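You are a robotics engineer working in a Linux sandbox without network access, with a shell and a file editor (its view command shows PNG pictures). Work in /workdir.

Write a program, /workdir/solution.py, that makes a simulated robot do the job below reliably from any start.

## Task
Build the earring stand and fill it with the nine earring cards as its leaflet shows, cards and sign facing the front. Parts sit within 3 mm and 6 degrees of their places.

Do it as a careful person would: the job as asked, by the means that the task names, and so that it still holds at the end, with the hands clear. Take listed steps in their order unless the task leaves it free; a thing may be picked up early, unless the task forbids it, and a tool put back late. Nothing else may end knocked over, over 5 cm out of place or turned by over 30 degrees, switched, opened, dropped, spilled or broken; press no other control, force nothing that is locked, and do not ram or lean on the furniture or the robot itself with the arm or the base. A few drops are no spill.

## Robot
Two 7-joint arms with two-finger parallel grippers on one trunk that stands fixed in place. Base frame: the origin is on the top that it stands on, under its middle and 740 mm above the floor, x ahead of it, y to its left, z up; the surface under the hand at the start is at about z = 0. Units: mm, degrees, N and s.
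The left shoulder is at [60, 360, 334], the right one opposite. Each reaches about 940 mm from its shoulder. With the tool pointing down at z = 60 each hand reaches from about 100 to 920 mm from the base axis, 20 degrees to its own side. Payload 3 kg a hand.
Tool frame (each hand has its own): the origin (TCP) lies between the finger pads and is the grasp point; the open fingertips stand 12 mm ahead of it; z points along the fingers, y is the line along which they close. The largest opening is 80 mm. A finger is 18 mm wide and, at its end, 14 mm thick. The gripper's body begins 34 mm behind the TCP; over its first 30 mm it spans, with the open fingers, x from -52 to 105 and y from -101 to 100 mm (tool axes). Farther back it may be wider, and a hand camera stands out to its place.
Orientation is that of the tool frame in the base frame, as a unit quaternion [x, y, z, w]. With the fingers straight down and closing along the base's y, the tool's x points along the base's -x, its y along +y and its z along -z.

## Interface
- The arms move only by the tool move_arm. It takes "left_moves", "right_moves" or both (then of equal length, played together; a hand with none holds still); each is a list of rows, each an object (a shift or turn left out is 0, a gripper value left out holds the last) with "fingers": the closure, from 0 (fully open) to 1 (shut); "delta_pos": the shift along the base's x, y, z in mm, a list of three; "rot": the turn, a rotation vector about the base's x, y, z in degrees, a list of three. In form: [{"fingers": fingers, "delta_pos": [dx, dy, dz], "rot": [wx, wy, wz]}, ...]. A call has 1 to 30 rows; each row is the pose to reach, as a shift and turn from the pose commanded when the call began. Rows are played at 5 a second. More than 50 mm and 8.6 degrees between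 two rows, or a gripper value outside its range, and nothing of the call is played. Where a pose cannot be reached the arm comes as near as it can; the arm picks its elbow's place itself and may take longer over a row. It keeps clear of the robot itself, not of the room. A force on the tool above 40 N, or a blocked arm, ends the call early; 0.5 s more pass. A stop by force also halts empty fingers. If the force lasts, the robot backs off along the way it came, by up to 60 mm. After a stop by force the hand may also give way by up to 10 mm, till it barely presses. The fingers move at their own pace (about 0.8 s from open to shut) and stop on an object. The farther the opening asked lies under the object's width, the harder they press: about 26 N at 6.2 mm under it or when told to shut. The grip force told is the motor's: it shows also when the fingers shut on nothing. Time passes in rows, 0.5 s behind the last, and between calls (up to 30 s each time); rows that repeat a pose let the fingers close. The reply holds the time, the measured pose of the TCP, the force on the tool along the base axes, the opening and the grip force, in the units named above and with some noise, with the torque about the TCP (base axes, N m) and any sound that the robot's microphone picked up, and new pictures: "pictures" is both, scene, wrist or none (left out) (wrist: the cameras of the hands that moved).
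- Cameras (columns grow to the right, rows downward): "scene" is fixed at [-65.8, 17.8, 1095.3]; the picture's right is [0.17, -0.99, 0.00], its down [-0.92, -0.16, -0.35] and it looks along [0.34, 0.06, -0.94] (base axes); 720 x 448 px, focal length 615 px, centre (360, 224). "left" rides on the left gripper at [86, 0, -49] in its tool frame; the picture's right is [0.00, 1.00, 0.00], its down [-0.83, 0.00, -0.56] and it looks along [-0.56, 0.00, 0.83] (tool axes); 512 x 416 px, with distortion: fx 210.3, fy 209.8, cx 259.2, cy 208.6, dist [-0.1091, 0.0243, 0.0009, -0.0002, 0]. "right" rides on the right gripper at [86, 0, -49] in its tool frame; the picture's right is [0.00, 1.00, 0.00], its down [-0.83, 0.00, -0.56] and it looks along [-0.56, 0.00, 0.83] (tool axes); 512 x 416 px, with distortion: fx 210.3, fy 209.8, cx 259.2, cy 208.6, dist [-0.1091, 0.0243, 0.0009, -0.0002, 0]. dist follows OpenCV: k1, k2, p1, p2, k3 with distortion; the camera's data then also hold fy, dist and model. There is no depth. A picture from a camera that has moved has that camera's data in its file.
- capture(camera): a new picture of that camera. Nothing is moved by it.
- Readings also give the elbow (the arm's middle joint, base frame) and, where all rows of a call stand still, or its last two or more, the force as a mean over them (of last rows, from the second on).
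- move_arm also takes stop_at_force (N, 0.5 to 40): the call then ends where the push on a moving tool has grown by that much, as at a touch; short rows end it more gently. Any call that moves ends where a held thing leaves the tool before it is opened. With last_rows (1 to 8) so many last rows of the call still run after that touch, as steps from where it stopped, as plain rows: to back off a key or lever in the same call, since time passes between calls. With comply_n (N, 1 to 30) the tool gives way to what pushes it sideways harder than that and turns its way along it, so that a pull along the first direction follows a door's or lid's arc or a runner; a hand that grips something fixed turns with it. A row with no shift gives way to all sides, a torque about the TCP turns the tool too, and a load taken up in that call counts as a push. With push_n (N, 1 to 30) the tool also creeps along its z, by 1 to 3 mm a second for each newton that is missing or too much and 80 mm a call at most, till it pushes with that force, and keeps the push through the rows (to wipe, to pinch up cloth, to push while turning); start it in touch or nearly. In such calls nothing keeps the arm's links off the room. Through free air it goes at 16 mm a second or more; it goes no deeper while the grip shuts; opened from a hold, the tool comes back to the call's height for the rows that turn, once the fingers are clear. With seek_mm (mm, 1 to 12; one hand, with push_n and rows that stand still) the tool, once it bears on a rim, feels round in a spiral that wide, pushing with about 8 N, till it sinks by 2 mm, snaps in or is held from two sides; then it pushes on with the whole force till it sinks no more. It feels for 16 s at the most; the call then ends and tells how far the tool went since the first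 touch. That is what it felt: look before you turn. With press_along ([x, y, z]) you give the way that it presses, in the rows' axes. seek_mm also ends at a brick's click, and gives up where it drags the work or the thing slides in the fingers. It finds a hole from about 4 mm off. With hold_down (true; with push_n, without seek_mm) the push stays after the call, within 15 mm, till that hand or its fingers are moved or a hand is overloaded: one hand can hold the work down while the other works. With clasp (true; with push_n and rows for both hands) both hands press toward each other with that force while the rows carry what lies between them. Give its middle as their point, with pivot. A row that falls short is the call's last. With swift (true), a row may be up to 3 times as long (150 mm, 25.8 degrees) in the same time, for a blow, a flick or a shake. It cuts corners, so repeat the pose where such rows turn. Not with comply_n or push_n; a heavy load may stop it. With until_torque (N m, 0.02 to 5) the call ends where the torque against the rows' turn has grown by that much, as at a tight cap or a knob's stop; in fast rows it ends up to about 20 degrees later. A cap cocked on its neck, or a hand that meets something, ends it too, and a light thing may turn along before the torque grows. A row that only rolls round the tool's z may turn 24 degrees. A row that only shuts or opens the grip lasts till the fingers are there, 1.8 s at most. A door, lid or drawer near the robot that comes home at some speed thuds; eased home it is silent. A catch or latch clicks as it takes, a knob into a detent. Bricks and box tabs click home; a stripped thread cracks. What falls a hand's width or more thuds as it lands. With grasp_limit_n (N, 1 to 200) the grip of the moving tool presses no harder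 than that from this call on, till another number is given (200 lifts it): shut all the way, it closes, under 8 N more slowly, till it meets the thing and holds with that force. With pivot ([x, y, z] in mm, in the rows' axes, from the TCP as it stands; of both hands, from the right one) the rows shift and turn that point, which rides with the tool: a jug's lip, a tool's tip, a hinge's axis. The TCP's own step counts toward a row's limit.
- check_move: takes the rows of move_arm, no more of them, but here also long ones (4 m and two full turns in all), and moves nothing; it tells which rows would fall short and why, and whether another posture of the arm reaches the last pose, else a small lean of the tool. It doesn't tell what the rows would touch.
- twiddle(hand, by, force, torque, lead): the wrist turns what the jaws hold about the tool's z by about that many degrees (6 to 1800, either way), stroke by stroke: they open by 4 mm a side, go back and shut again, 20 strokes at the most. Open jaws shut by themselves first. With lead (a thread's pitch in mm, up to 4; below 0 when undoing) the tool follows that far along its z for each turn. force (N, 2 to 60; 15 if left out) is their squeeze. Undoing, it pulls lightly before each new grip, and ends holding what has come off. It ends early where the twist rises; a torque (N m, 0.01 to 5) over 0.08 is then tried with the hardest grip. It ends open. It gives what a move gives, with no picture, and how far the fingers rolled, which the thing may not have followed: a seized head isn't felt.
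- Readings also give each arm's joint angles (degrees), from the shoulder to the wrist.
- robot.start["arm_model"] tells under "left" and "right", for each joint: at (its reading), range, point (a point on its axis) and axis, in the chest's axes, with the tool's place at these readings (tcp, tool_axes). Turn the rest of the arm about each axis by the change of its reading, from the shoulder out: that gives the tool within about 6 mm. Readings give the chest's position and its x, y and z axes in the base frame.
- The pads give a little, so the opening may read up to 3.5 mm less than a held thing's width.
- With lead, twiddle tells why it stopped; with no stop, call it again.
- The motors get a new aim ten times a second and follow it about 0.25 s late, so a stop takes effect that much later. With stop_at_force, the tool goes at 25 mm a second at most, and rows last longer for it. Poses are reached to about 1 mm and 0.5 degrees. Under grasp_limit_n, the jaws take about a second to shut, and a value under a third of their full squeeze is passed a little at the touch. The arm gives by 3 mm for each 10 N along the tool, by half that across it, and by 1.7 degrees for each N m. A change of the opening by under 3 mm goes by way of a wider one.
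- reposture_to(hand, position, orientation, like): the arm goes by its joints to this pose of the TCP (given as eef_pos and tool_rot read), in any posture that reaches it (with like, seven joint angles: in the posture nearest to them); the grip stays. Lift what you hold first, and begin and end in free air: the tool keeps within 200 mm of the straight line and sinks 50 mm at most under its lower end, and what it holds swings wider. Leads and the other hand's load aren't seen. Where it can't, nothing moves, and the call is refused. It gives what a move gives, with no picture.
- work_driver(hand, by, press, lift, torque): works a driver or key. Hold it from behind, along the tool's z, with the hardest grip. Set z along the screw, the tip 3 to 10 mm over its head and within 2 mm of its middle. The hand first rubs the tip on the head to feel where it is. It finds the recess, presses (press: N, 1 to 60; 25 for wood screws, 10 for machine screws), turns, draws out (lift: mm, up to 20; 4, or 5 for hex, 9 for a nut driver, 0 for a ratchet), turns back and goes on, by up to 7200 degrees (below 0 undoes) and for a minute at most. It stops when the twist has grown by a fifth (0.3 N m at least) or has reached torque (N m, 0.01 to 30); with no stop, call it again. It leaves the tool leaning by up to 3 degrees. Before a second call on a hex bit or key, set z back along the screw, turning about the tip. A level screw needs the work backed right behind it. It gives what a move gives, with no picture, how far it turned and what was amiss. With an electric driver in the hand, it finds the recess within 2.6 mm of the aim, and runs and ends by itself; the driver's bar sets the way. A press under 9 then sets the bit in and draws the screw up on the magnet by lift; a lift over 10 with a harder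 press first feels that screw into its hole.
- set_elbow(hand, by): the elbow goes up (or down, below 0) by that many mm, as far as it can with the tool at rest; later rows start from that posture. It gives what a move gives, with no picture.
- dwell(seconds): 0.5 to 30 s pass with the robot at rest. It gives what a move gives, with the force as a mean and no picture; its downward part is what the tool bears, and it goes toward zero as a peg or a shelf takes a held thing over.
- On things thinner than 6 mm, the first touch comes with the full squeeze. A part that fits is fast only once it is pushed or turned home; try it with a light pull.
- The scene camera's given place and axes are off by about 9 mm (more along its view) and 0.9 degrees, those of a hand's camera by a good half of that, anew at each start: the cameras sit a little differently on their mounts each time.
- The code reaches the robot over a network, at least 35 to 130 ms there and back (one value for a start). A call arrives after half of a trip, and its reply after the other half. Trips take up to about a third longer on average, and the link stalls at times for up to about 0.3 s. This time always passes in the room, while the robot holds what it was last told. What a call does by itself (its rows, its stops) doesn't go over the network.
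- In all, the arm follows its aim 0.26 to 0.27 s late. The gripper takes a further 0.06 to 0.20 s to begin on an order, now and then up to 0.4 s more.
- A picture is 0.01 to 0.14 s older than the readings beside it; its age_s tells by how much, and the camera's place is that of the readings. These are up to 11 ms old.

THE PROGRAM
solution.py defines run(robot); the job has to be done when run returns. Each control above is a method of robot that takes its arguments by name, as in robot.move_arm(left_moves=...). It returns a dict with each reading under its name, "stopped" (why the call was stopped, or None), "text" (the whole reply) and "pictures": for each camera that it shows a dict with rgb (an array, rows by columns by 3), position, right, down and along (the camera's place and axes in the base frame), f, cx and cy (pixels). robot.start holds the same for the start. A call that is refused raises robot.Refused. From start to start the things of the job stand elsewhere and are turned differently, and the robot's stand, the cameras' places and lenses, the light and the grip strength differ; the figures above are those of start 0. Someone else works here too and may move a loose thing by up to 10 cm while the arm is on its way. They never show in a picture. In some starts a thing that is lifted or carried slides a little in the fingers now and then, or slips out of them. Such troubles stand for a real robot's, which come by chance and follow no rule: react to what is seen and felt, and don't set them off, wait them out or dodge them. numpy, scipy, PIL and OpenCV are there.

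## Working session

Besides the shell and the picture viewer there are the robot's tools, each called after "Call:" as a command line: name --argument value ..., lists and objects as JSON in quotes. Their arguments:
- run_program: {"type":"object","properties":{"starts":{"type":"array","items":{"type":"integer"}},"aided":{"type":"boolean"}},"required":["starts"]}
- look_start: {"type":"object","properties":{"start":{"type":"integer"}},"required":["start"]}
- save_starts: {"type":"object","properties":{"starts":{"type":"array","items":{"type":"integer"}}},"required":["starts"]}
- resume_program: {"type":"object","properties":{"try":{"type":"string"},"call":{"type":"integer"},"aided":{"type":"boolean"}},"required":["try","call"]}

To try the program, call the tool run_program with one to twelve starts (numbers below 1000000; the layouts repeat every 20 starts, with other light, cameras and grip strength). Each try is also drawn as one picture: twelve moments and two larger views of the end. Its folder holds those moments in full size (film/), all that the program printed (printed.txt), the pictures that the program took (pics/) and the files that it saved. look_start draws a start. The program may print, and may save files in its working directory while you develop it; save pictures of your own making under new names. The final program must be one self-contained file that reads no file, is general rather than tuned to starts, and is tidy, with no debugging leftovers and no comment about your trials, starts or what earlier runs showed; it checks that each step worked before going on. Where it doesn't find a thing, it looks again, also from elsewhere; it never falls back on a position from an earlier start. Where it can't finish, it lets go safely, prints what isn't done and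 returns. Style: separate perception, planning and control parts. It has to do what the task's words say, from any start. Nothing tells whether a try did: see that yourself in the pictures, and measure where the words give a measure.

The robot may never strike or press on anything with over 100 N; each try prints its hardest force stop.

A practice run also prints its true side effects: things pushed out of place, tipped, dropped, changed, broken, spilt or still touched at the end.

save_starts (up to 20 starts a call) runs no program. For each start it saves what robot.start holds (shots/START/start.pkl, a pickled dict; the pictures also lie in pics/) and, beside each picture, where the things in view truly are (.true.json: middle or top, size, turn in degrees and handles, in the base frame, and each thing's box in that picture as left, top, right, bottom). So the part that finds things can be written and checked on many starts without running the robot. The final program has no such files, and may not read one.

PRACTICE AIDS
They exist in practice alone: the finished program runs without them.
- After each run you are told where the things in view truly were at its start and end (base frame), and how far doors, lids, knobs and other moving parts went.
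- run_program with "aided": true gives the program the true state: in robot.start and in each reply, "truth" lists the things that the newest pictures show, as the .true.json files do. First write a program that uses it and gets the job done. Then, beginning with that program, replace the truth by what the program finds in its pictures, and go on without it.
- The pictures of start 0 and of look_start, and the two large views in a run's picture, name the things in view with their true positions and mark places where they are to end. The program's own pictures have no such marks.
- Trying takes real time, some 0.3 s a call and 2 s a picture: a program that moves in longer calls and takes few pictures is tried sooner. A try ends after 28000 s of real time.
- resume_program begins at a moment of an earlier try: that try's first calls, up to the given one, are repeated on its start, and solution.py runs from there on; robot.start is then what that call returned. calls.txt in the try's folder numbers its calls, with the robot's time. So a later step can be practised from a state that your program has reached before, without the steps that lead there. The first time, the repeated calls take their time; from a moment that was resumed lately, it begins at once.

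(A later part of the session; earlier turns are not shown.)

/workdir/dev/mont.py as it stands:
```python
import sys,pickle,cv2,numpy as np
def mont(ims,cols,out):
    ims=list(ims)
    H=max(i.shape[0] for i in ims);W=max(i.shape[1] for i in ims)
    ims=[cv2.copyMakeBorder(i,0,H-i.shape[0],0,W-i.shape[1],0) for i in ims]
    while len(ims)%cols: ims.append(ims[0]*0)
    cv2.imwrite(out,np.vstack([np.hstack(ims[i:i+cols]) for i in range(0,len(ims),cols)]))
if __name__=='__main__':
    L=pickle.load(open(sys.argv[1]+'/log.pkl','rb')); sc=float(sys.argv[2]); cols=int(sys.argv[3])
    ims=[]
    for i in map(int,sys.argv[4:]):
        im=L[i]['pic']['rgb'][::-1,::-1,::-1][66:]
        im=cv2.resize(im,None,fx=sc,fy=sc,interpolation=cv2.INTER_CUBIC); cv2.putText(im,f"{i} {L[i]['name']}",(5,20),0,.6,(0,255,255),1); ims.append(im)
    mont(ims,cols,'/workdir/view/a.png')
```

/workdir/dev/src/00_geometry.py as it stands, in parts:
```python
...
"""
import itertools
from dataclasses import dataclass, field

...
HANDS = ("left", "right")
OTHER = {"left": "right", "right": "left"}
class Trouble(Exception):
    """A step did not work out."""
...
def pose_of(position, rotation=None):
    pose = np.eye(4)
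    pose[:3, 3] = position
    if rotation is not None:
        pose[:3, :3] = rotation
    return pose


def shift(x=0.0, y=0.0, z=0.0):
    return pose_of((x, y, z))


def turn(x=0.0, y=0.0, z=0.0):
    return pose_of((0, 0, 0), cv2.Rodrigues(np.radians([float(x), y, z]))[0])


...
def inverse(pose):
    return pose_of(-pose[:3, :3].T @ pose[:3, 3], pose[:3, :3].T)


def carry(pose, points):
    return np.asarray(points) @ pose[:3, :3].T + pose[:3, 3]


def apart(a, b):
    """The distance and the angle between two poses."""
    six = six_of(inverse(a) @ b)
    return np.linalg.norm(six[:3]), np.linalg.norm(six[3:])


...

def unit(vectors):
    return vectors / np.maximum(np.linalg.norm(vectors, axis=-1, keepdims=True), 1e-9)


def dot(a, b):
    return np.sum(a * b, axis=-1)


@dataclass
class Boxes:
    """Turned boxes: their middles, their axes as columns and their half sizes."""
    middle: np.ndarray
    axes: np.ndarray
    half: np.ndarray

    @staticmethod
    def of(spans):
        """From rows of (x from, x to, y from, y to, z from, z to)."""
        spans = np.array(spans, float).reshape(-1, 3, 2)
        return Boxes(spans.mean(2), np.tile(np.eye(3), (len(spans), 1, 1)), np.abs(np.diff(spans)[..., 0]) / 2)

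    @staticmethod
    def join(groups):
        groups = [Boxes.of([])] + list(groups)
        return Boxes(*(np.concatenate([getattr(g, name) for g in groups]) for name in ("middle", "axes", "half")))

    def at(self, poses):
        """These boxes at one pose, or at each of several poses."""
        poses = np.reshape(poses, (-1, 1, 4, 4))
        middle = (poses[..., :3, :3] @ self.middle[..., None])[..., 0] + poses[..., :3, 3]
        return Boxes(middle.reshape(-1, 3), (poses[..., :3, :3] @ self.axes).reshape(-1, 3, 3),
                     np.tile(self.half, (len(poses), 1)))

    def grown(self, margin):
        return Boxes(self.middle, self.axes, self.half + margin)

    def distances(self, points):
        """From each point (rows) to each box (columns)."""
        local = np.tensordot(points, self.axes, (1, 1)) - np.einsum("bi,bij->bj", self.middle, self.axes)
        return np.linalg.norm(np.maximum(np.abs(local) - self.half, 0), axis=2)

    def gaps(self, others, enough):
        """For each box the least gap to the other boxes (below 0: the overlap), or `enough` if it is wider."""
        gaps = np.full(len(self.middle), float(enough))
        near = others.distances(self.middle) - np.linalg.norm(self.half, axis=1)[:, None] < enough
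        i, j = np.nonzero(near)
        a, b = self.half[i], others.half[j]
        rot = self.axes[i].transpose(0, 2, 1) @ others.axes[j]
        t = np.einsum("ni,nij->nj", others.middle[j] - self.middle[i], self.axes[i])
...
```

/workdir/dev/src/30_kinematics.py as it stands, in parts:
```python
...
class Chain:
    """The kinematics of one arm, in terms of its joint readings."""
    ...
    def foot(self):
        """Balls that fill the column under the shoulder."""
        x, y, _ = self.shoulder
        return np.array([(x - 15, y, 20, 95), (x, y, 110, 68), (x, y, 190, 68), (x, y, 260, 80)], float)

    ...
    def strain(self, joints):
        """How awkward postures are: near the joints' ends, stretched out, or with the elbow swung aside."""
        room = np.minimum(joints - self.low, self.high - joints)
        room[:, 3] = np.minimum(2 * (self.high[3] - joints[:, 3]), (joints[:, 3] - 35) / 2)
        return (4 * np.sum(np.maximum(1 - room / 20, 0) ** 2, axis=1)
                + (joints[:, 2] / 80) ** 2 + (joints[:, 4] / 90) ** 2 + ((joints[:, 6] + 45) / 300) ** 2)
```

```bash
cd /workdir
python3 - <<'EOF'
import pickle,json
d=pickle.load(open('shots/0/start.pkl','rb'))
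print({k:v for k,v in d['pictures']['left'].items() if k!='rgb'})
print([k for k in d]); print(d['arm_model']['left'])
print(open('runs/007_start0/pics/'+sorted(__import__('os').listdir('runs/007_start0/pics'))[8]).read()[:600])
EOF
ls runs/007_start0/pics | head; head -5 runs/007_start0/calls.txt | cut -c1-200; grep -h -A12 "stopped\|Stopped" runs/007_start0/printed.txt | cut -c1-250 | head -30
python3 - <<'EOF'
import sys; sys.path.insert(0,'/workdir/dev')
import cv2,pickle
from mont import mont
L=pickle.load(open('/workdir/runs/004_start0/log.pkl','rb')); print([(i,e['name']) for i,e in enumerate(L)])
EOF
```

```text
{'position': array([398.8, 294.6, 373.9]), 'right': array([2.e-03, 1.e+00, 6.e-04]), 'down': array([ 0.8267, -0.002 ,  0.5626]), 'along': array([ 5.626e-01, -7.000e-04, -8.267e-01]), 'f': 210.3, 'cx': 259.2, 'cy': 208.6, 'fy': 209.8, 'dist': array([-0.1091,  0.0243,  0.0009, -0.0002,  0.    ]), 'model': 'radial', 'age_s': 0.033}
['stopped', 'text', 't', 'left_eef_pos', 'left_tool_rot', 'left_wrist_force', 'left_torque', 'left_width', 'left_grasp_force', 'left_joint angles', 'left_elbow', 'right_eef_pos', 'right_tool_rot', 'right_wrist_force', 'right_torque', 'right_width', 'right_grasp_force', 'right_joint angles', 'right_elbow', 'chest position', 'chest axes', 'pictures', 'arm_model']
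{'at': [5.17, -19.78, 3.33, 140.85, 1.32, 58.9, 7.63], 'range': [[-164.0, 164.0], [-99.0, 99.0], [-164.0, 164.0], [6.0, 174.0], [-164.0, 164.0], [-33.0, 179.0], [-209.0, 119.0]], 'point': [[60.0, 360.0, 0.0], [60.0, 360.0, 0.0], [-46.5, 369.6, 297.4], [30.3, 357.9, 325.3], [398.1, 306.7, 197.6], [398.1, 306.7, 197.6], [485.4, 295.1, 90.6]], 'axis': [[0.0, 0.0, -1.0], [0.0901, 0.9959, 0.0], [0.337, -0.0305, -0.941], [0.1444, 0.9893, 0.0196], [-0.8487, 0.1136, 0.5165], [0.1327, 0.9912, 0.0], [0.0, 0.0, 1.0]], 'slides': [False, False, False, False, False, False, False], 'tcp': [485.4, 295.1, -9.4], 'tool_axes': [[-1.0, -0.0001, 0.0], [-0.0001, 1.0, 0.0], [0.0, 0.0, -1.0]]}
{"position": [304.9, -256.5, 98.4], "right": [-0.0328, 0.9995, -0.0009], "down": [0.8261, 0.0276, 0.5629], "along": [0.5626, 0.0177, -0.8265], "f": 210.3, "cx": 259.2, "cy": 208.6, "fy": 209.8, "dist": [-0.1091, 0.0243, 0.0009, -0.0002, 0], "model": "radial", "age_s": 0.051}
000_left.json
000_left.png
000_right.json
000_right.png
000_scene.json
000_scene.png
004_left.json
004_left.png
010_right.json
010_right.png
1 3.0 s move_arm
2 5.2 s move_arm
3 5.2 s capture
4 6.2 s move_arm
5 7.9 s move_arm
right to [ 314.3 -139.2  113. ] err [0.24 0.28 0.5 ] [-0.   -0.    0.13] F [0.8, 0.1, 1.9] w 5.7 q [-16.6, -12.5, 66.1, 166.2, 31.7, 21.7, 14.1] stopped in row 8 (right hand): the force on the tool changed by as much as was asked; the commanded pose 
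t: 61.9
left_eef_pos: [428.2, 152.3, 347.2]
left_tool_rot: [0.645, 0.647, -0.286, 0.287]
left_wrist_force: [0.2, 0.0, 0.0]
left_torque: [0.01, 0.01, -0.02]
left_width: 79.8
left_grasp_force: 0.0
left_joint angles: [45.1, -31.4, -27.7, 152.8, 44.1, 47.0, -99.5]
left_elbow: [15.6, 460.7, 641.8]
right_eef_pos: [314.5, -138.9, 113.5]
right_tool_rot: [-0.044, 0.999, 0.0, 0.002]
right_wrist_force: [0.8, 0.1, 1.9]
--
stopped in row 8 (right hand): the force on the tool changed by as much as was asked; the commanded pose now lies on the row's line, as far along as the tool got
right to [ 314.5 -138.9  113.5] err [0.  0.1 0. ] [0. 0. 0.] F [-0.6, -0.2, 0.5] w 25.6 q [-16.6, -12.4, 66.1, 166.2, 31.7, 21.7, 14.1] None t 63.3
right to [ 314.3 -139.2  370. ] err [ 0.84 -0.32  1.1 ] [ 0.12 -0.11  0.  ] F [0.5, 0.5, 0.0] w 25.6 q [-2.4, -50.1, 35.0, 148.3, 26.8, 77.3, 10.5] None t 65.4
right to [ 385. -132.  370.] err [ 0.4 -0.7  0.5] [-0.12  0.22  0.16] F [-0.8, -0.7, -0.3] w 29.7 q [-9.4, -36.4, 37.9, 140.1, 22.6, 71.8, 10.1] None t 66.4
right to [ 385. -132.  235.] err [-1.3 -0.5  0.2] [0.   0.   0.04] F [-0.5, -0.5, 1.0] w 29.7 q [-11.1, -25.8, 47.8, 152.8, 25.6, 48.2, 10.8] None t 67.9
right to [ 385. -132.  200.] err [ 0.4 -0.3  0.5] [0.   0.   0.04] F [0.6, 0.5, 0.2] w 29.7 q [-13.4, -19.8, 51.2, 154.4, 23.8, 40.8, 12.5] None t 69.5
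right to [ 384.6 -131.7  199.5] err [ 0.8 -0.6  1.1] [0.   0.   0.09] F [-0.3, 0.6, -0.1] w 29.7 q [-13.4, -19.8, 51.2, 154.5, 23.8, 40.8, 12.5] None t 70.3
   fine [ 0.4 -0.3  0.6]
right to [ 384.2 -131.4  198.9] err [ 0.1 -0.1  0.4] [0.   0.   0.13] F [-0.3, 0.1, -0.5] w 29.7 q [-13.3, -19.8, 51.4, 154.6, 23.9, 40.6, 12.7] None t 71.1
   fine [-0.7  0.5 -0.7]
right to [ 384.2 -131.4  198.9] err [ 0.1 -0.2  0.3] [ 0.   0.  -0.1] F [0.6, 0.5, 0.0] w 11.5 q [-13.3, -19.8, 51.4, 154.6, 23.9, 40.6, 13.0] None t 72.4
26.5
right to [ 384.2 -131.4  228.9] err [-0.6 -0.   0.2] [ 0.   0.  -0.1] F [-0.6, 0.5, -0.1] w 11.5 q [-12.1, -25.0, 49.1, 152.9, 25.9, 47.1, 11.2] None t 74.2
--
left to [332.8 255.5  68.9] err [-1.1 -1.8  1.5] [0.08 0.08 0.4 ] F [-0.1, 1.3, 5.0] w 1.4 q [-62.8, -2.2, 90.1, 173.6, 18.7, 6.8, -78.1] stopped in row 8 (left hand): the force on the tool changed by as much as was asked; the commanded pose now lies
t: 152.8
[(0, 'leaf'), (1, 'leaf'), (2, 'leaf'), (3, 'leaf'), (4, 'leaf'), (5, 'leaf'), (6, 'leaf'), (7, 'cards'), (8, 'base'), (9, 'base'), (10, 'cheek'), (11, 'rails'), (12, 'rails')]
```

```bash
cd /workdir; python3 dev/mont.py runs/004_start0 1.4 2 1 2 4 5
```

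```text
(no output)
```

View /workdir/view/a.png

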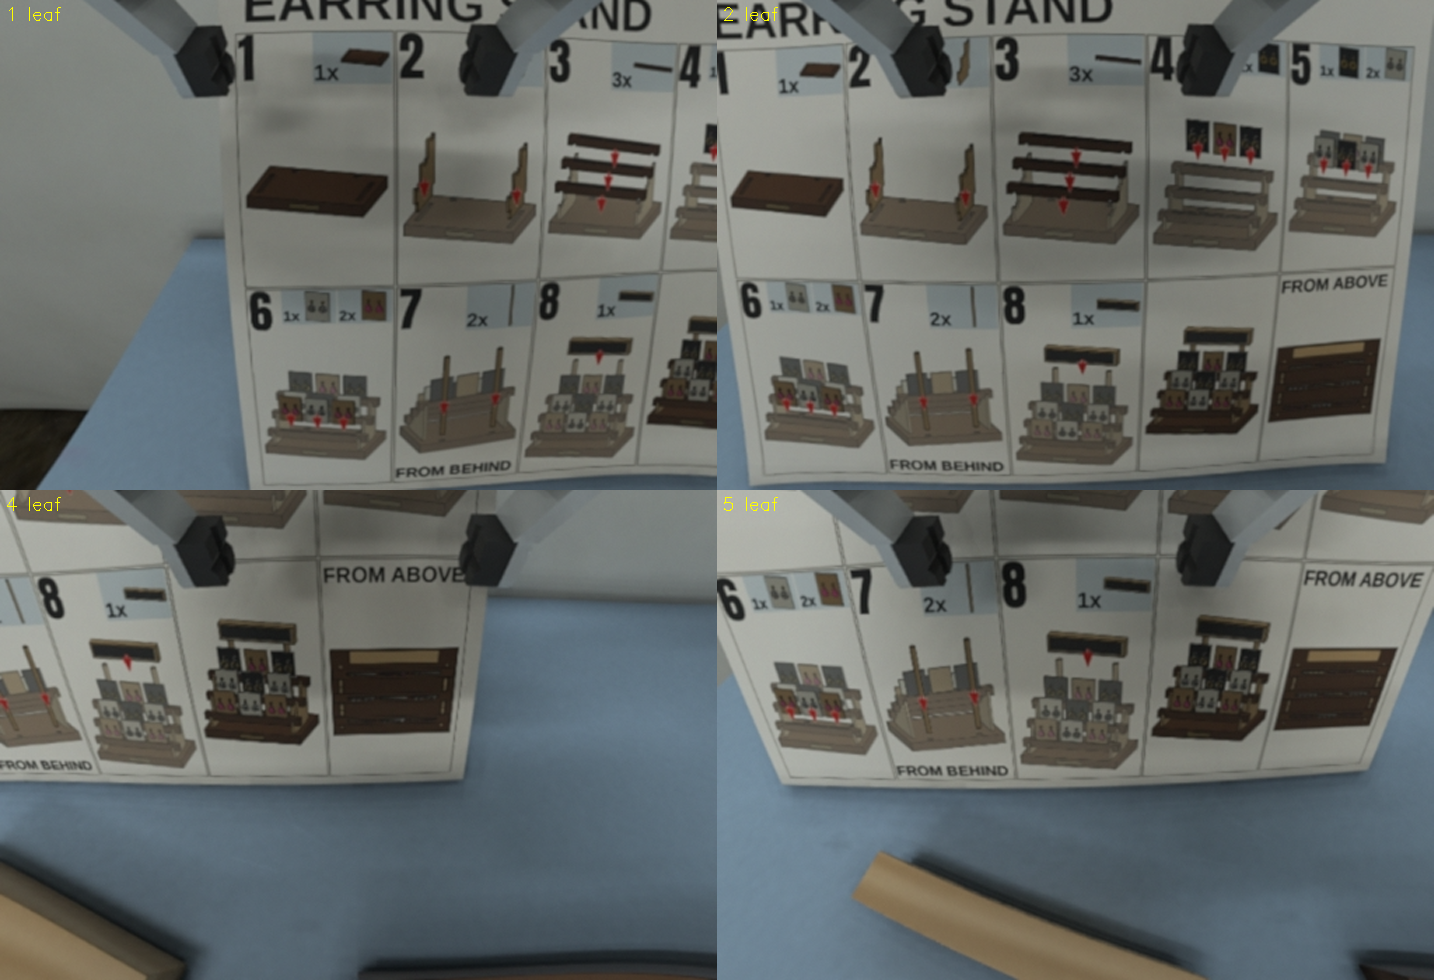

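```bash
cd /workdir; python3 - <<'EOF'
s=open('dev/src/00_geometry.py').read()
s=s[:s.index('@dataclass\nclass Boxes')]
s=s.replace("from dataclasses import dataclass, field","from dataclasses import dataclass, field, replace")
s+='''@dataclass
class Solids:
    """Turned boxes: middles, axes (as columns), half sizes and a radius added all round. A ball has no size."""
    middle: np.ndarray
    axes: np.ndarray
    half: np.ndarray
    radius: np.ndarray

    @staticmethod
    def boxes(spans):
        """From rows of (x from, x to, y from, y to, z from, z to)."""
        spans = np.array(spans, float).reshape(-1, 3, 2)
        return Solids(spans.mean(2), np.tile(np.eye(3), (len(spans), 1, 1)), np.abs(np.diff(spans)[..., 0]) / 2,
                      np.zeros(len(spans)))

    @staticmethod
    def balls(rows):
        """From rows of (x, y, z, radius)."""
        rows = np.reshape(rows, (-1, 4))
        return Solids.boxes(np.repeat(rows[:, :3], 2, axis=1)).grown(rows[:, 3])

    @staticmethod
    def join(groups):
        groups = [vars(group).values() for group in (Solids.boxes([]), *groups)]
        return Solids(*map(np.concatenate, zip(*groups)))

    def at(self, poses):
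        """These solids at one pose, or at each of several poses."""
        poses = np.reshape(poses, (-1, 1, 4, 4))
        middle = (poses[..., :3, :3] @ self.middle[..., None])[..., 0] + poses[..., :3, 3]
        return Solids(middle.reshape(-1, 3), (poses[..., :3, :3] @ self.axes).reshape(-1, 3, 3),
                      np.tile(self.half, (len(poses), 1)), np.tile(self.radius, len(poses)))

    def grown(self, margin):
        return replace(self, radius=self.radius + margin)

    def distances(self, points):
        """From each point (rows) to each solid (columns)."""
        local = np.tensordot(points, self.axes, (1, 1)) - np.einsum("bi,bij->bj", self.middle, self.axes)
        return length(np.maximum(np.abs(local) - self.half, 0)) - self.radius

    def gaps(self, others, enough):
        """For each solid the least gap to the others (below 0: the overlap), or `enough` if it is wider."""
        gaps = np.full(len(self.middle), float(enough))
        rough = others.distances(self.middle) - (length(self.half) + self.radius)[:, None]
        i, j = np.nonzero(rough < enough)
        a, b = self.half[i], others.half[j]
        rot = self.axes[i].transpose(0, 2, 1) @ others.axes[j]
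        t = np.einsum("ni,nij->nj", others.middle[j] - self.middle[i], self.axes[i])
        size = np.abs(rot)
        gap = np.maximum(np.abs(t) - a - dot(size, b[:, None]),
                         np.abs(np.einsum("ni,nij->nj", t, rot)) - b - np.einsum("ni,nij->nj", a, size)).max(1)
        for (m, m1, m2), (n, n1, n2) in itertools.product(((0, 1, 2), (1, 2, 0), (2, 0, 1)), repeat=2):
            sine = np.hypot(rot[:, m1, n], rot[:, m2, n])
            across = (np.abs(t[:, m2] * rot[:, m1, n] - t[:, m1] * rot[:, m2, n])
                      - a[:, m1] * size[:, m2, n] - a[:, m2] * size[:, m1, n]
                      - b[:, n1] * size[:, m, n2] - b[:, n2] * size[:, m, n1])
            gap = np.where(sine > 0.05, np.maximum(gap, across / np.maximum(sine, 0.05)), gap)
        gap = np.maximum(gap, length(np.maximum(np.abs(t) - a, 0)) - length(b))
        np.minimum.at(gaps, i, np.maximum(gap - self.radius[i] - others.radius[j], rough[i, j]))
        return gaps

    def hide(self, eye, points):
        """Which of the points lie behind a solid, seen from the eye."""
        hidden = np.zeros(len(points), bool)
        rays = points - eye
        offset = self.middle - eye
        reach = length(self.half) + self.radius
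        along = unit(rays) @ offset.T
        i, j = np.nonzero((dot(offset, offset) - along ** 2 < reach ** 2) & (along > -reach))
        origin = np.einsum("bi,bij->bj", -offset, self.axes)[j]
        ray = np.einsum("ni,nij->nj", rays[i], self.axes[j])
        ray[np.abs(ray) < 1e-9] = 1e-9
        middle, spread = -origin / ray, (self.half + self.radius[:, None])[j] / np.abs(ray)
        enter, leave = (middle - spread).max(1, initial=0), (middle + spread).min(1, initial=1)
        hidden[i[enter < leave]] = True
        return hidden
'''
s=s.replace('''def unit(vectors):
    return vectors / np.maximum(np.linalg.norm(vectors, axis=-1, keepdims=True), 1e-9)


def dot(a, b):
    return np.sum(a * b, axis=-1)
''','''def dot(a, b):
    return np.einsum("...i,...i->...", a, b)


def length(vectors):
    return np.sqrt(dot(vectors, vectors))


def unit(vectors):
    return vectors / np.maximum(length(vectors), 1e-9)[..., None]
''').replace("return np.linalg.norm(six[:3]), np.linalg.norm(six[3:])","return length(six[:3]), length(six[3:])")
open('dev/src/00_geometry.py','w').write(s)
EOF
cat > dev/src/10_shapes.py <<'EOF'
# ======================================================================================================
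# Shapes. A part's origin is the middle of its foot; on the finished stand its x points to the back.
# ======================================================================================================

@dataclass
class Edges:
    """Points on convex edges, each with the edge's direction and the normals and widths of its two faces."""
    point: np.ndarray
    along: np.ndarray
    normals: np.ndarray
    widths: np.ndarray


def box_edges(span, sign):
    """The edges of a box (sign 1), or of a hollow (sign -1) that opens in any of its faces."""
    span, axes = np.reshape(span, (3, 2)).astype(float), np.eye(3)
    size = span[:, 1] - span[:, 0]
    for k, end_i, end_j in itertools.product(range(3), (0, 1), (0, 1)):
        i, j = (k + 1) % 3, (k + 2) % 3
        first, second = axes[i] * (2 * end_i - 1), axes[j] * (2 * end_j - 1)
        faces = ([((first, second), (size[j], size[i]))] if sign > 0 else
                 [((first, -second), (6.0, size[i])), ((-first, second), (size[j], 6.0))])
        count = int(2.2 * np.sqrt(max(size[k] - 4, 0)))
        for place in span[k, 0] + 1.5 + (size[k] - 3) * (np.arange(count) + 0.5) / max(count, 1):
            point = axes[k] * place + axes[i] * span[i, end_i] + axes[j] * span[j, end_j]
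            yield from ((point, axes[k], normals, widths) for normals, widths in faces)


def radial(degrees):
    return turn(z=degrees)[:3, 0]


def hole_edges(middle, radius):
    for angle in range(0, 360, 24):
        yield middle + radius * radial(angle), radial(angle + 90), (UP, -radial(angle)), (6.0, 12.0)


def rod_edges(radius, height):
    for angle in range(0, 360, 15):
        out = radial(angle)
        for z in np.linspace(3, height - 3, 30):
            yield radius * out + z * UP, UP, (radial(angle - 7.5), radial(angle + 7.5)), (45.0, 45.0)
        for z, normal in ((0.0, -UP), (height, UP)):
            yield (radius - 0.7) * out + z * UP, radial(angle + 90), (normal, out), (2 * radius, height)


class Shape:
    """A kind of thing: boxes, less hollows, of one material. Further edges and solids may be added."""

    def __init__(self, material, boxes, hollows=(), edges=()):
        self.material = material
        self.solids = self.core = Solids.boxes(boxes)
        self.hollows = Solids.boxes(hollows)
        spans = np.reshape(boxes, (-1, 3, 2))
        self.low, self.high = spans[..., 0].min(0), spans[..., 1].max(0)
        self.middle = (self.low + self.high) / 2
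        self.corners = np.array(list(itertools.product(*zip(self.low, self.high))), float)
        rows = [row for span in boxes for row in box_edges(span, 1)]
        rows += [row for span in hollows for row in box_edges(span, -1)]
        self.edges = Edges(*map(np.array, zip(*self.convex(rows), *edges)))
        inner = np.random.default_rng(0).uniform(0.1, 0.9, (200, 3)) * (self.high - self.low) + self.low
        self.inner = inner[self.holds(inner)][:100]

    def holds(self, points):
        return ((self.core.distances(points) <= 0).any(1)) & ~(self.hollows.distances(points) <= 0).any(1)

    def convex(self, rows):
        point, _, normals, _ = map(np.array, zip(*rows))
        full = [self.holds(point + 0.1 * (a * normals[:, 0] + b * normals[:, 1])) for a in (-1, 1) for b in (-1, 1)]
        return itertools.compress(rows, full[0] & ~np.any(full[1:], axis=0))


def rod_shape(material, radius, height):
    shape = Shape(material, [(-radius, radius, -radius, radius, 0, height)])
    shape.edges = Edges(*map(np.array, zip(*rod_edges(radius, height))))
    shape.core = Solids.boxes([])
    return shape


def card_shape(material):
    shape = Shape(material, [(-0.75, 0.75, -25, 25, 0, 66)])
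    shape.solids = Solids.join([shape.core, EARRINGS])
    shape.inner = shape.inner[EARRINGS.distances(shape.inner)[:, 0] > 2]
    return shape


SIDES = (1, -1)
STEPS = ((-47, 52), (0, 86), (47, 120))
CARD_PITCH = 59
EARRINGS = Solids.boxes([(-4.5, 0, -20, 20, 19, 49)])

BASE = Shape("walnut", [(-85, 85, -115, 115, 0, 26)],
             [(-59.2, 42.2, 97 * side - 3.45, 97 * side + 3.45, 6, 26) for side in SIDES],
             [row for side in SIDES for row in hole_edges((70, 60 * side, 26), 6.3)])
CHEEK = Shape("birch", [(-50, 50, -3, 3, 0, 20), (-63.5, -23.5, -3, 3, 20, 52), (-23.5, 23.5, -3, 3, 20, 86),
                        (23.5, 63.5, -3, 3, 20, 120)], [(x - 9.5, x + 9.5, -3, 3, z - 8, z) for x, z in STEPS])
RAIL = Shape("walnut", [(-9, 9, -112, 112, 0, 19)],
             [(-9, 9, 97 * side - 3.75, 97 * side + 3.75, 0, 5) for side in SIDES]
             + [(-2.7, 2.7, CARD_PITCH * k - 27, CARD_PITCH * k + 27, 7, 19) for k in (-1, 0, 1)])
POST = rod_shape("birch", 6, 212)
SIGN = Shape("birch", [(-11, 11, -80, 80, 0, 36)])
CARDS = {"hoop": card_shape("black"), "drop": card_shape("kraft"), "daisy": card_shape("white")}
HOLDER = Shape("grey", [(-94, 94, -39.5, 39.5, 0, 26)])
RACK = Shape("grey", [(-61, 61, -93.5, 93.5, 0, 17)])

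HAND = Solids.boxes([(-20, 20, -95, 95, -45, -35), (-24, 24, -102, 102, -82, -45), (-33, 33, -102, 102, -125, -82),
                     (-53, -20, -19, 19, -82, -45)])
CAMERA = Solids.boxes([(72, 111, -22, 22, -84, -46), (25, 80, -12, 12, -101, -68)])
FINGERTIP = 10.5


def finger_solids(opening):
    spans = ((0, 14, -7, FINGERTIP), (6, 21, -15, -7), (12, 27, -36, -15))
    return Solids.boxes([(-10, 10, side * (opening / 2 + inner), side * (opening / 2 + outer), back, front)
                         for side in SIDES for inner, outer, back, front in spans])


def hand_solids(opening):
    return Solids.join([HAND, CAMERA, finger_solids(opening)])


@dataclass(eq=False)
class Thing:
    name: str
    shape: Shape
    pose: np.ndarray

    @property
    def middle(self):
        return carry(self.pose, self.shape.middle)


def solids_of(things):
    return Solids.join(thing.shape.solids.at(thing.pose) for thing in things)
EOF
sed -i 's/^OTHER = .*/&\nUP = np.array([0.0, 0.0, 1.0])/' dev/src/00_geometry.py
cat > dev/build.sh <<'EOF'
#!/bin/bash
# build.sh            -> solution.py (final form) and dev/sol.py (importable copy)
# build.sh EXTRA.py.. -> the same with development extras appended to solution.py
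cd /workdir
python3 - "$@" <<'PY'
import sys,glob
t="\n\n".join(open(f).read().rstrip("\n")+"\n" for f in sorted(glob.glob('dev/src/*.py')))
open('dev/sol.py','w').write(t)
if sys.argv[1:]!=['lib']:
    open('solution.py','w').write(t+"".join("\n\n"+open(f).read() for f in sys.argv[1:]))
PY
EOF
chmod +x dev/build.sh; dev/build.sh lib; cd dev; python3 -c "
import time;t=time.time()
from sol import *
print(time.time()-t)
for s in (BASE,CHEEK,RAIL,POST,SIGN,CARDS['hoop'],HOLDER,RACK): print(len(s.edges.point),len(s.inner))"
```

```text
0.588904619216919
410 100
364 100
354 100
768 100
192 100
124 46
232 100
236 100
```

```bash
cd /workdir; cat > dev/src/20_views.py <<'EOF'
# ======================================================================================================
# Perception
# ======================================================================================================

GIVEN_MOUNT = shift(86, 0, -49.3) @ turn(z=90) @ turn(x=-34.23)


@dataclass(eq=False)
class View:
    """A picture of a hand camera. All views of one camera share its mount, which is refined in place."""
    picture: dict
    tool: np.ndarray
    mount: np.ndarray
    cover: Solids
    slack: np.ndarray = field(default_factory=lambda: np.eye(4))
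EOF
python3 - <<'EOF'
s=open('/workdir/dev/src/30_kinematics.py').read()
s+='''

@dataclass(eq=False)
class Arm:
    """What is known of one arm. `aim` is the commanded pose, `grip` the pose of the load in the tool frame."""
    hand: str
    chain: Chain
    mount: np.ndarray = field(default_factory=GIVEN_MOUNT.copy)
    tool: np.ndarray = None
    aim: np.ndarray = None
    joints: np.ndarray = None
    opening: float = WIDEST
    load: Thing = None
    grip: np.ndarray = None

    @property
    def side(self):
        return np.sign(self.chain.shoulder[1])

    @property
    def parked(self):
        """A posture high up at the arm's own side, out of the other arm's way."""
        return np.array([48.0 * self.side * self.chain.signs[0], -38, 0, 126, 0, 92, -30])

    def gripper(self):
        """The hand and its load, in the tool frame."""
        load = [self.load.shape.solids.at(self.grip)] if self.load else []
        return Solids.join([hand_solids(self.opening)] + load)

    def solids(self, joints=None):
        tool = self.tool if joints is None else self.chain.tools(joints)
        links = self.chain.balls(self.joints if joints is None else joints)
        return Solids.join([Solids.balls(links), Solids.balls(self.chain.foot()), hand_solids(self.opening).at(tool)])


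@dataclass
class Scene:
    arms: dict
    fixtures: Solids
    things: list = field(default_factory=list)

    def partner(self, arm):
        return self.arms[OTHER[arm.hand]]

    def obstacles(self, arm, without=(), partner_joints=None):
        things = [thing for thing in self.things if thing is not arm.load and thing not in without]
        return Solids.join([self.fixtures, solids_of(things), self.partner(arm).solids(partner_joints)])
'''
open('/workdir/dev/src/30_kinematics.py','w').write(s)
s=open('/workdir/dev/src/10_shapes.py').read()
s=s.replace("FINGERTIP = 10.5\n","FINGERTIP = 10.5\nWIDEST = 80.0\nTABLE_AND_MAST = Solids.boxes([(-500, 1500, -2000, 2000, -100, 0), (-70, 50, -45, 45, 0, 1200)])\n")
open('/workdir/dev/src/10_shapes.py','w').write(s)
EOF
cat > dev/src/31_routes.py <<'EOF'
AMPLE = 30.0


def hand_room(gripper, tools, obstacles, enough=AMPLE):
    """The gap round the gripper at each of the poses."""
    return gripper.at(tools).gaps(obstacles, enough).reshape(len(tools), -1).min(1)


def link_room(chain, joints, gripper, obstacles):
    """For each posture the least gap of the arm's links to the obstacles, to each other and to the gripper."""
    balls, tools = chain.balls(joints), chain.tools(joints)
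    middles, radii = balls[..., :3], balls[..., 3]
    outer = obstacles.distances(middles.reshape(-1, 3)).min(1).reshape(radii.shape) - radii
    trunk = np.concatenate([np.tile(chain.foot(), (len(balls), 1, 1)), balls[:, :4]], axis=1)
    wrist = balls[:, -6:, None]
    folded = length(wrist[..., :3] - trunk[:, None, :, :3]) - wrist[..., 3] - trunk[:, None, :, 3]
    local = (trunk[..., :3] - tools[:, None, :3, 3]) @ tools[:, :3, :3]
    own = gripper.distances(local.reshape(-1, 3)).min(1).reshape(len(balls), -1) - trunk[..., 3]
    return np.min([outer.min(1), folded.min((1, 2)), own.min(1)], axis=0)


def nearest_posture(chain, tool, joints):
    postures = chain.postures(tool)
    return postures[length(postures - joints).argmin()] if len(postures) else None


def best_postures(arm, tools, gripper, obstacles):
    """The cost and the postures of the easiest way through a row of nearby poses, or None."""
    rows = [arm.chain.postures(tools[0])]
    for before, tool in zip(tools, tools[1:]):
        postures = arm.chain.postures(tool)
        if not len(postures) or not len(rows[0]):
            return None
        change = length(rows[-1][:, None] - postures)
        smooth = change.min(1) < 8 + np.dot(apart(before, tool), (0.5, 2.5))
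        rows = [row[smooth] for row in rows + [postures[change.argmin(1)]]]
    if not len(rows[0]):
        return None
    cost = np.max([arm.chain.strain(row) for row in rows], axis=0) + length(rows[-1] - arm.joints) / 400
    order = np.argsort(cost)[:36:3]
    room = np.min([link_room(arm.chain, row[order], gripper, obstacles) for row in rows], axis=0)
    cost = np.where(room > 4, cost[order] + 4 * np.maximum(1 - room / AMPLE, 0) ** 2, np.inf)
    return (cost.min(), [row[order[cost.argmin()]] for row in rows]) if np.isfinite(cost.min()) else None


def cheapest_first(rough_costs, work_out):
    """Yields (cost, result) in rising order. work_out(index) gives (extra cost, result) or None, and is put off."""
    ready = []
    for index in np.argsort(rough_costs)[:np.isfinite(rough_costs).sum()]:
        while ready and ready[0][0] <= rough_costs[index] + 0.5:
            yield heapq.heappop(ready)[::2]
        found = work_out(index)
        if found:
            heapq.heappush(ready, (rough_costs[index] + found[0], index, found[1]))
    yield from (entry[::2] for entry in sorted(ready))


class Router:
    """Finds a way for one arm, as a row of postures between which its joints turn evenly."""

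    def __init__(self, scene, arm):
        self.chain, self.start = arm.chain, arm.joints
        self.gripper, self.obstacles = arm.gripper(), scene.obstacles(arm)

    def room(self, joints):
        return np.c_[hand_room(self.gripper, self.chain.tools(joints), self.obstacles),
                     link_room(self.chain, joints, self.gripper, self.obstacles)]

    def is_clear(self, a, b):
        joints = np.linspace(a, b, int(np.abs(b - a).max() / 3) + 3)
        room = self.room(joints)
        gone = np.linspace(0, np.abs(b - a).max(), len(joints))[:, None]
        needed = np.minimum(room[0] + 0.4 * gone, room[-1] + 0.4 * gone[::-1]) - 4
        return np.all(room > np.clip(needed, np.minimum(np.minimum(room[0], room[-1]) - 1, 2), (22, 6)))

    def way_points(self, goal):
        """Ever more postures that a way may lead through: none, those above its ends, those anywhere near."""
        yield []
        lifted = [nearest_posture(self.chain, shift(*by) @ self.chain.tools(end)[0], end) for end in (self.start, goal)
                  for by in ((0, 0, 70), (0, 0, 160), (40, 0, 260))]
        yield [joints for joints in lifted if joints is not None]
        random = np.random.default_rng(0)
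        for spread in (12, 25, 40):
            near = self.start + random.uniform(0, 1, (14, 1)) * (goal - self.start) + random.normal(0, spread, (14, 7))
            yield list(np.clip(near - (0, 0, 0, 20, 0, 0, 0), self.chain.low + 8, self.chain.high - 8))

    def route(self, goal):
        nodes, known = [self.start, goal], {}
        for more in self.way_points(goal):
            nodes += [joints for joints in more if self.room(joints).min() > 15]
            queue, done = [(0.0, [0])], set()
            while queue:
                cost, path = heapq.heappop(queue)
                leg = tuple(path[-2:])
                if path[-1] in done:
                    continue
                if leg not in known:
                    known[leg] = len(leg) == 1 or self.is_clear(nodes[leg[0]], nodes[leg[1]])
                if not known[leg]:
                    continue
                if path[-1] == 1:
                    return [joints for a, b in zip(path, path[1:]) for joints in self.split(nodes[a], nodes[b])]
                done.add(path[-1])
                for k in set(range(len(nodes))) - done:
                    heapq.heappush(queue, (cost + 30 + length(nodes[k] - nodes[path[-1]]), path + [k]))
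        return None

    def split(self, a, b):
        """Cuts a leg into pieces on which the tool keeps near the straight line."""
        places = self.chain.tools(np.linspace(a, b, 9))[:, :3, 3]
        bow = length(places - np.linspace(places[0], places[-1], 9)).max()
        if bow < 150 and places[:, 2].min() > min(places[0, 2], places[-1, 2]) - 35:
            return [b]
        return self.split(a, (a + b) / 2) + self.split((a + b) / 2, b)


@dataclass
class Sight:
    """A wish for a picture: of which points, along which compass direction and dip, and from how far."""
    points: np.ndarray
    azimuth: float
    dip: float
    distance: float
    swing: float = 40.0


def viewpoints(scene, arm, sight, subjects=()):
    """Yields (cost, posture) for pictures that come near the wish. The subjects don't count as hiding the points."""
    obstacles, gripper = scene.obstacles(arm), arm.gripper()
    cover = scene.obstacles(arm, subjects)
    points = np.reshape(sight.points, (-1, 3))
    rolls = {180: 0.0, 0: 0.2, 135: 0.6, -135: 0.6, 90: 0.8, -90: 0.8}
    to_tool = np.array([turn(y=90) @ turn(z=roll - 90) @ turn(x=-15) @ inverse(arm.mount) for roll in rolls])
    tools, costs = [], []
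    for swung, dipped, farther in itertools.product(np.arange(-2, 2.1, 0.5), (-12, 0, 12, 24), (1, 1.3, 1.7)):
        eye = (shift(*points.mean(0)) @ turn(z=sight.azimuth + swung * sight.swing) @ turn(y=sight.dip + dipped)
               @ shift(-sight.distance * farther))
        cost = swung ** 2 + (dipped / 15) ** 2 + 4 * (farther - 1) + 8 * cover.hide(eye[:3, 3], points).mean()
        tools += list(eye @ to_tool)
        costs += [cost + extra for extra in rolls.values()]

    def work_out(index):
        if hand_room(gripper, tools[index][None], obstacles)[0] > 18:
            found = best_postures(arm, [tools[index]], gripper, obstacles)
            return found and (found[0] / 2, found[1][0])
        return None

    return cheapest_first(np.array(costs), work_out)
EOF
sed -i 's/^import itertools/import heapq\nimport itertools/' dev/src/00_geometry.py
cat > dev/src/40_control.py <<'EOF'
# ======================================================================================================
# Control
# ======================================================================================================

class Driver:
    """Moves the arms, takes pictures and keeps the scene in step with the readings."""

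    def __init__(self, robot):
        self.robot = robot
        start = robot.start
        arms = {hand: Arm(hand, Chain(start["arm_model"][hand], start["chest position"])) for hand in HANDS}
        self.scene = Scene(arms, TABLE_AND_MAST)
        self.read(start)
        for arm in arms.values():
            arm.aim = arm.tool

    def read(self, reply):
        for hand, arm in self.scene.arms.items():
            arm.tool = pose_of(reply[hand + "_eef_pos"], Rotation.from_quat(reply[hand + "_tool_rot"]).as_matrix())
            arm.joints = np.array(reply[hand + "_joint angles"], float)
            arm.opening = reply[hand + "_width"]
            if arm.load:
                arm.load.pose = arm.tool @ arm.grip
        return reply

    def look(self, arm):
        picture = self.robot.capture(camera=arm.hand)["pictures"][arm.hand]
        axes = Rotation.from_matrix(np.transpose([picture[key] for key in ("right", "down", "along")])).as_matrix()
        tool = pose_of(picture["position"], axes) @ inverse(GIVEN_MOUNT)
        own = Solids.join([HAND, finger_solids(arm.opening)]).at(tool)
        cover = Solids.join([own, Solids.balls(arm.chain.foot()), self.scene.partner(arm).solids()])
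        return View(picture, tool, arm.mount, cover)

    def travel(self, arm, goal):
        """Takes the arm to a posture through free air. Tells whether there was a way."""
        route = Router(self.scene, arm).route(goal)
        for joints in route or ():
            tool = arm.chain.tools(joints)[0]
            try:
                reply = self.read(self.robot.reposture_to(
                    hand=arm.hand, position=tool[:3, 3].tolist(), like=joints.tolist(),
                    orientation=Rotation.from_matrix(tool[:3, :3]).as_quat().tolist()))
            except self.robot.Refused:
                return False
            arm.aim = arm.tool if reply["stopped"] else tool
            if reply["stopped"]:
                raise Trouble(f"the {arm.hand} arm was stopped on its way")
        return route is not None

    def park(self, arm):
        if np.abs(arm.joints - arm.parked).max() > 10 and not self.travel(arm, arm.parked):
            raise Trouble(f"the {arm.hand} arm finds no way aside")

    def look_at(self, arm, sight, subjects=()):
        """A picture that comes near the wish, or None."""
        for _, joints in itertools.islice(viewpoints(self.scene, arm, sight, subjects), 4):
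            if self.travel(arm, joints):
                self.read(self.robot.dwell(seconds=0.5))
                return self.look(arm)
        return None
EOF
cat > dev/x_survey.py <<'EOF'
import pickle,time
def run(robot):
    np.set_printoptions(suppress=True,precision=1,linewidth=200)
    d=Driver(robot); sc=d.scene; L=[]
    sc.fixtures=Solids.join([sc.fixtures,Solids.boxes([(100,900,-900,900,0,230),(560,900,-900,900,0,285),(730,900,-2000,2000,0,2000)])])
    out=open('exp.txt','w')
    def shot(h,name,sight):
        arm=sc.arms[h]; t=time.process_time(); v=d.look_at(arm,sight)
        print(h,name,v is not None,arm.tool[:3,3],arm.joints,round(time.process_time()-t,2),file=out,flush=True)
        if v: L.append(dict(name=name,hand=h,pic=v.picture,tool=v.tool,cover=vars(v.cover),eef=arm.tool))
    d.park(sc.arms['left'])
    for y in(-60,-380): shot('right','survey',Sight([390,y,240],0,90,200,10))
    d.park(sc.arms['right'])
    for y in(600,260): shot('left','survey',Sight([390,y,240],0,90,200,10))
    s=[t for t in robot.start['truth'] if 'earring sign' in t['name']]
    y=s[0]['centre'][1] if s else 350
    shot('left','leaf',Sight([500,y,260],0,45,150,10))
    shot('left','mast',Sight([120,0,360],-150,10,300,10))
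    pickle.dump(L,open('log.pkl','wb'))
EOF
dev/build.sh dev/x_survey.py; python3 -c "
import json;d=json.load(open('shots/0/pics/000_scene.true.json'));print(d['things'][0]);print([k for k in d])"
```

```text
{'name': 'stepped cheek', 'centre': [282.0, -97.0, 66.0], 'size': [6.0, 127.0, 120.0], 'yaw': -85.0, 'tilt': 0, 'foot_top_z': [6.0, 126.0], 'box': [447, 211, 460, 300]}
['time_s', 'things']
```

Call:
run_program --starts '[2]' --aided true

```text
start 2: the program ran to its end; ended at 25 s after 20 calls; force stops 0; side effects: none; picture: runs/010_start2/film.png
truly, at the start (base frame, mm): stepped cheek middle [219.0, 250.0, 66.0], turned -86.0 degrees; sign post middle [319.0, 256.0, 112.0], turned -86.0 degrees; stepped cheek middle [222.0, 206.0, 66.0], turned -86.0 degrees; sign post middle [322.0, 212.0, 112.0], turned -86.0 degrees; slotted rail middle [370.0, 156.0, 10.0], turned 0.0 degrees; slotted rail middle [607.0, 181.0, 10.0], turned -20.0 degrees; slotted rail middle [317.0, 16.0, 10.0], turned -13.0 degrees; earring sign middle [381.0, 717.0, 18.0], turned -98.0 degrees; pink drop earring card middle [179.0, 690.0, 38.0], turned -76.0 degrees; daisy earring card middle [165.0, 747.0, 38.0], turned -76.0 degrees; pink drop earring card middle [223.0, 701.0, 38.0], turned -76.0 degrees; daisy earring card middle [209.0, 758.0, 38.0], turned -76.0 degrees; yellow hoop earring card middle [194.0, 633.0, 38.0], turned -76.0 degrees; daisy earring card middle [253.0, 769.0, 38.0], turned -76.0 degrees; yellow hoop earring card middle [237.0, 643.0, 38.0], turned -76.0 degrees; pink drop earring card middle [267.0, 711.0, 38.0], turned -76.0 degrees
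truly, at the end (base frame, mm): stepped cheek middle [219.0, 250.0, 66.0], turned -86.0 degrees; sign post middle [319.0, 256.0, 112.0], turned -86.0 degrees; sign post middle [322.0, 212.0, 112.0], turned -86.0 degrees; slotted rail middle [370.0, 156.0, 10.0], turned 0.0 degrees; slotted rail middle [607.0, 181.0, 10.0], turned -20.0 degrees; slotted rail middle [317.0, 16.0, 10.0], turned -13.0 degrees; earring sign middle [381.0, 717.0, 18.0], turned -98.0 degrees; pink drop earring card middle [179.0, 690.0, 38.0], turned -76.0 degrees; daisy earring card middle [165.0, 747.0, 38.0], turned -76.0 degrees; pink drop earring card middle [223.0, 701.0, 38.0], turned -76.0 degrees; daisy earring card middle [209.0, 758.0, 38.0], turned -76.0 degrees; yellow hoop earring card middle [194.0, 633.0, 38.0], turned -76.0 degrees; daisy earring card middle [253.0, 769.0, 38.0], turned -76.0 degrees; yellow hoop earring card middle [237.0, 643.0, 38.0], turned -76.0 degrees; pink drop earring card middle [267.0, 711.0, 38.0], turned -76.0 degrees; yellow hoop earring card middle [281.0, 654.0, 38.0], turned -76.0 degrees
```

```bash
cd /workdir; cat runs/010_start2/exp.txt; python3 dev/mont.py runs/010_start2 1 3 0 1 2 3 4 5; python3 -c "
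import pickle,numpy as np
for e in pickle.load(open('runs/010_start2/log.pkl','rb')):
    M=np.linalg.inv(e['eef'])@e['tool']; print(M[:3,3].round(2))"
```

```text
right survey True [455.3 -59.9 365.1] [ 72.8  -0.4 -39.6 111.9  10.3  84.8  30.9] 0.04
right survey True [ 455.  -380.2  365.4] [  4.1 -15.7  -6.1 128.1  -2.1  86.8  -0.9] 0.03
left survey True [454.7 600.1 365. ] [-23.6  -5.6  -3.9 118.   -8.9  84.9 -25.3] 0.03
left survey True [454.4 260.1 364.9] [ 10.  -14.    2.1 126.7   4.3  86.1  10.9] 0.03
left leaf True [492.5 717.2 358.9] [-34.5  -7.2  -8.1 128.9  24.8  41.5 -59.1] 0.03
left mast True [301.7 105.5 462.9] [  20.8  -19.8   -1.4  128.8   45.5  112.  -129. ] 0.03
[ 0.11 -0.17  0.24]
[0.29 0.01 0.16]
[0.54 0.15 0.22]
[0.33 0.24 0.11]
[ 0.07 -0.23 -0.35]
[-0.79 -0.46  0.35]
```

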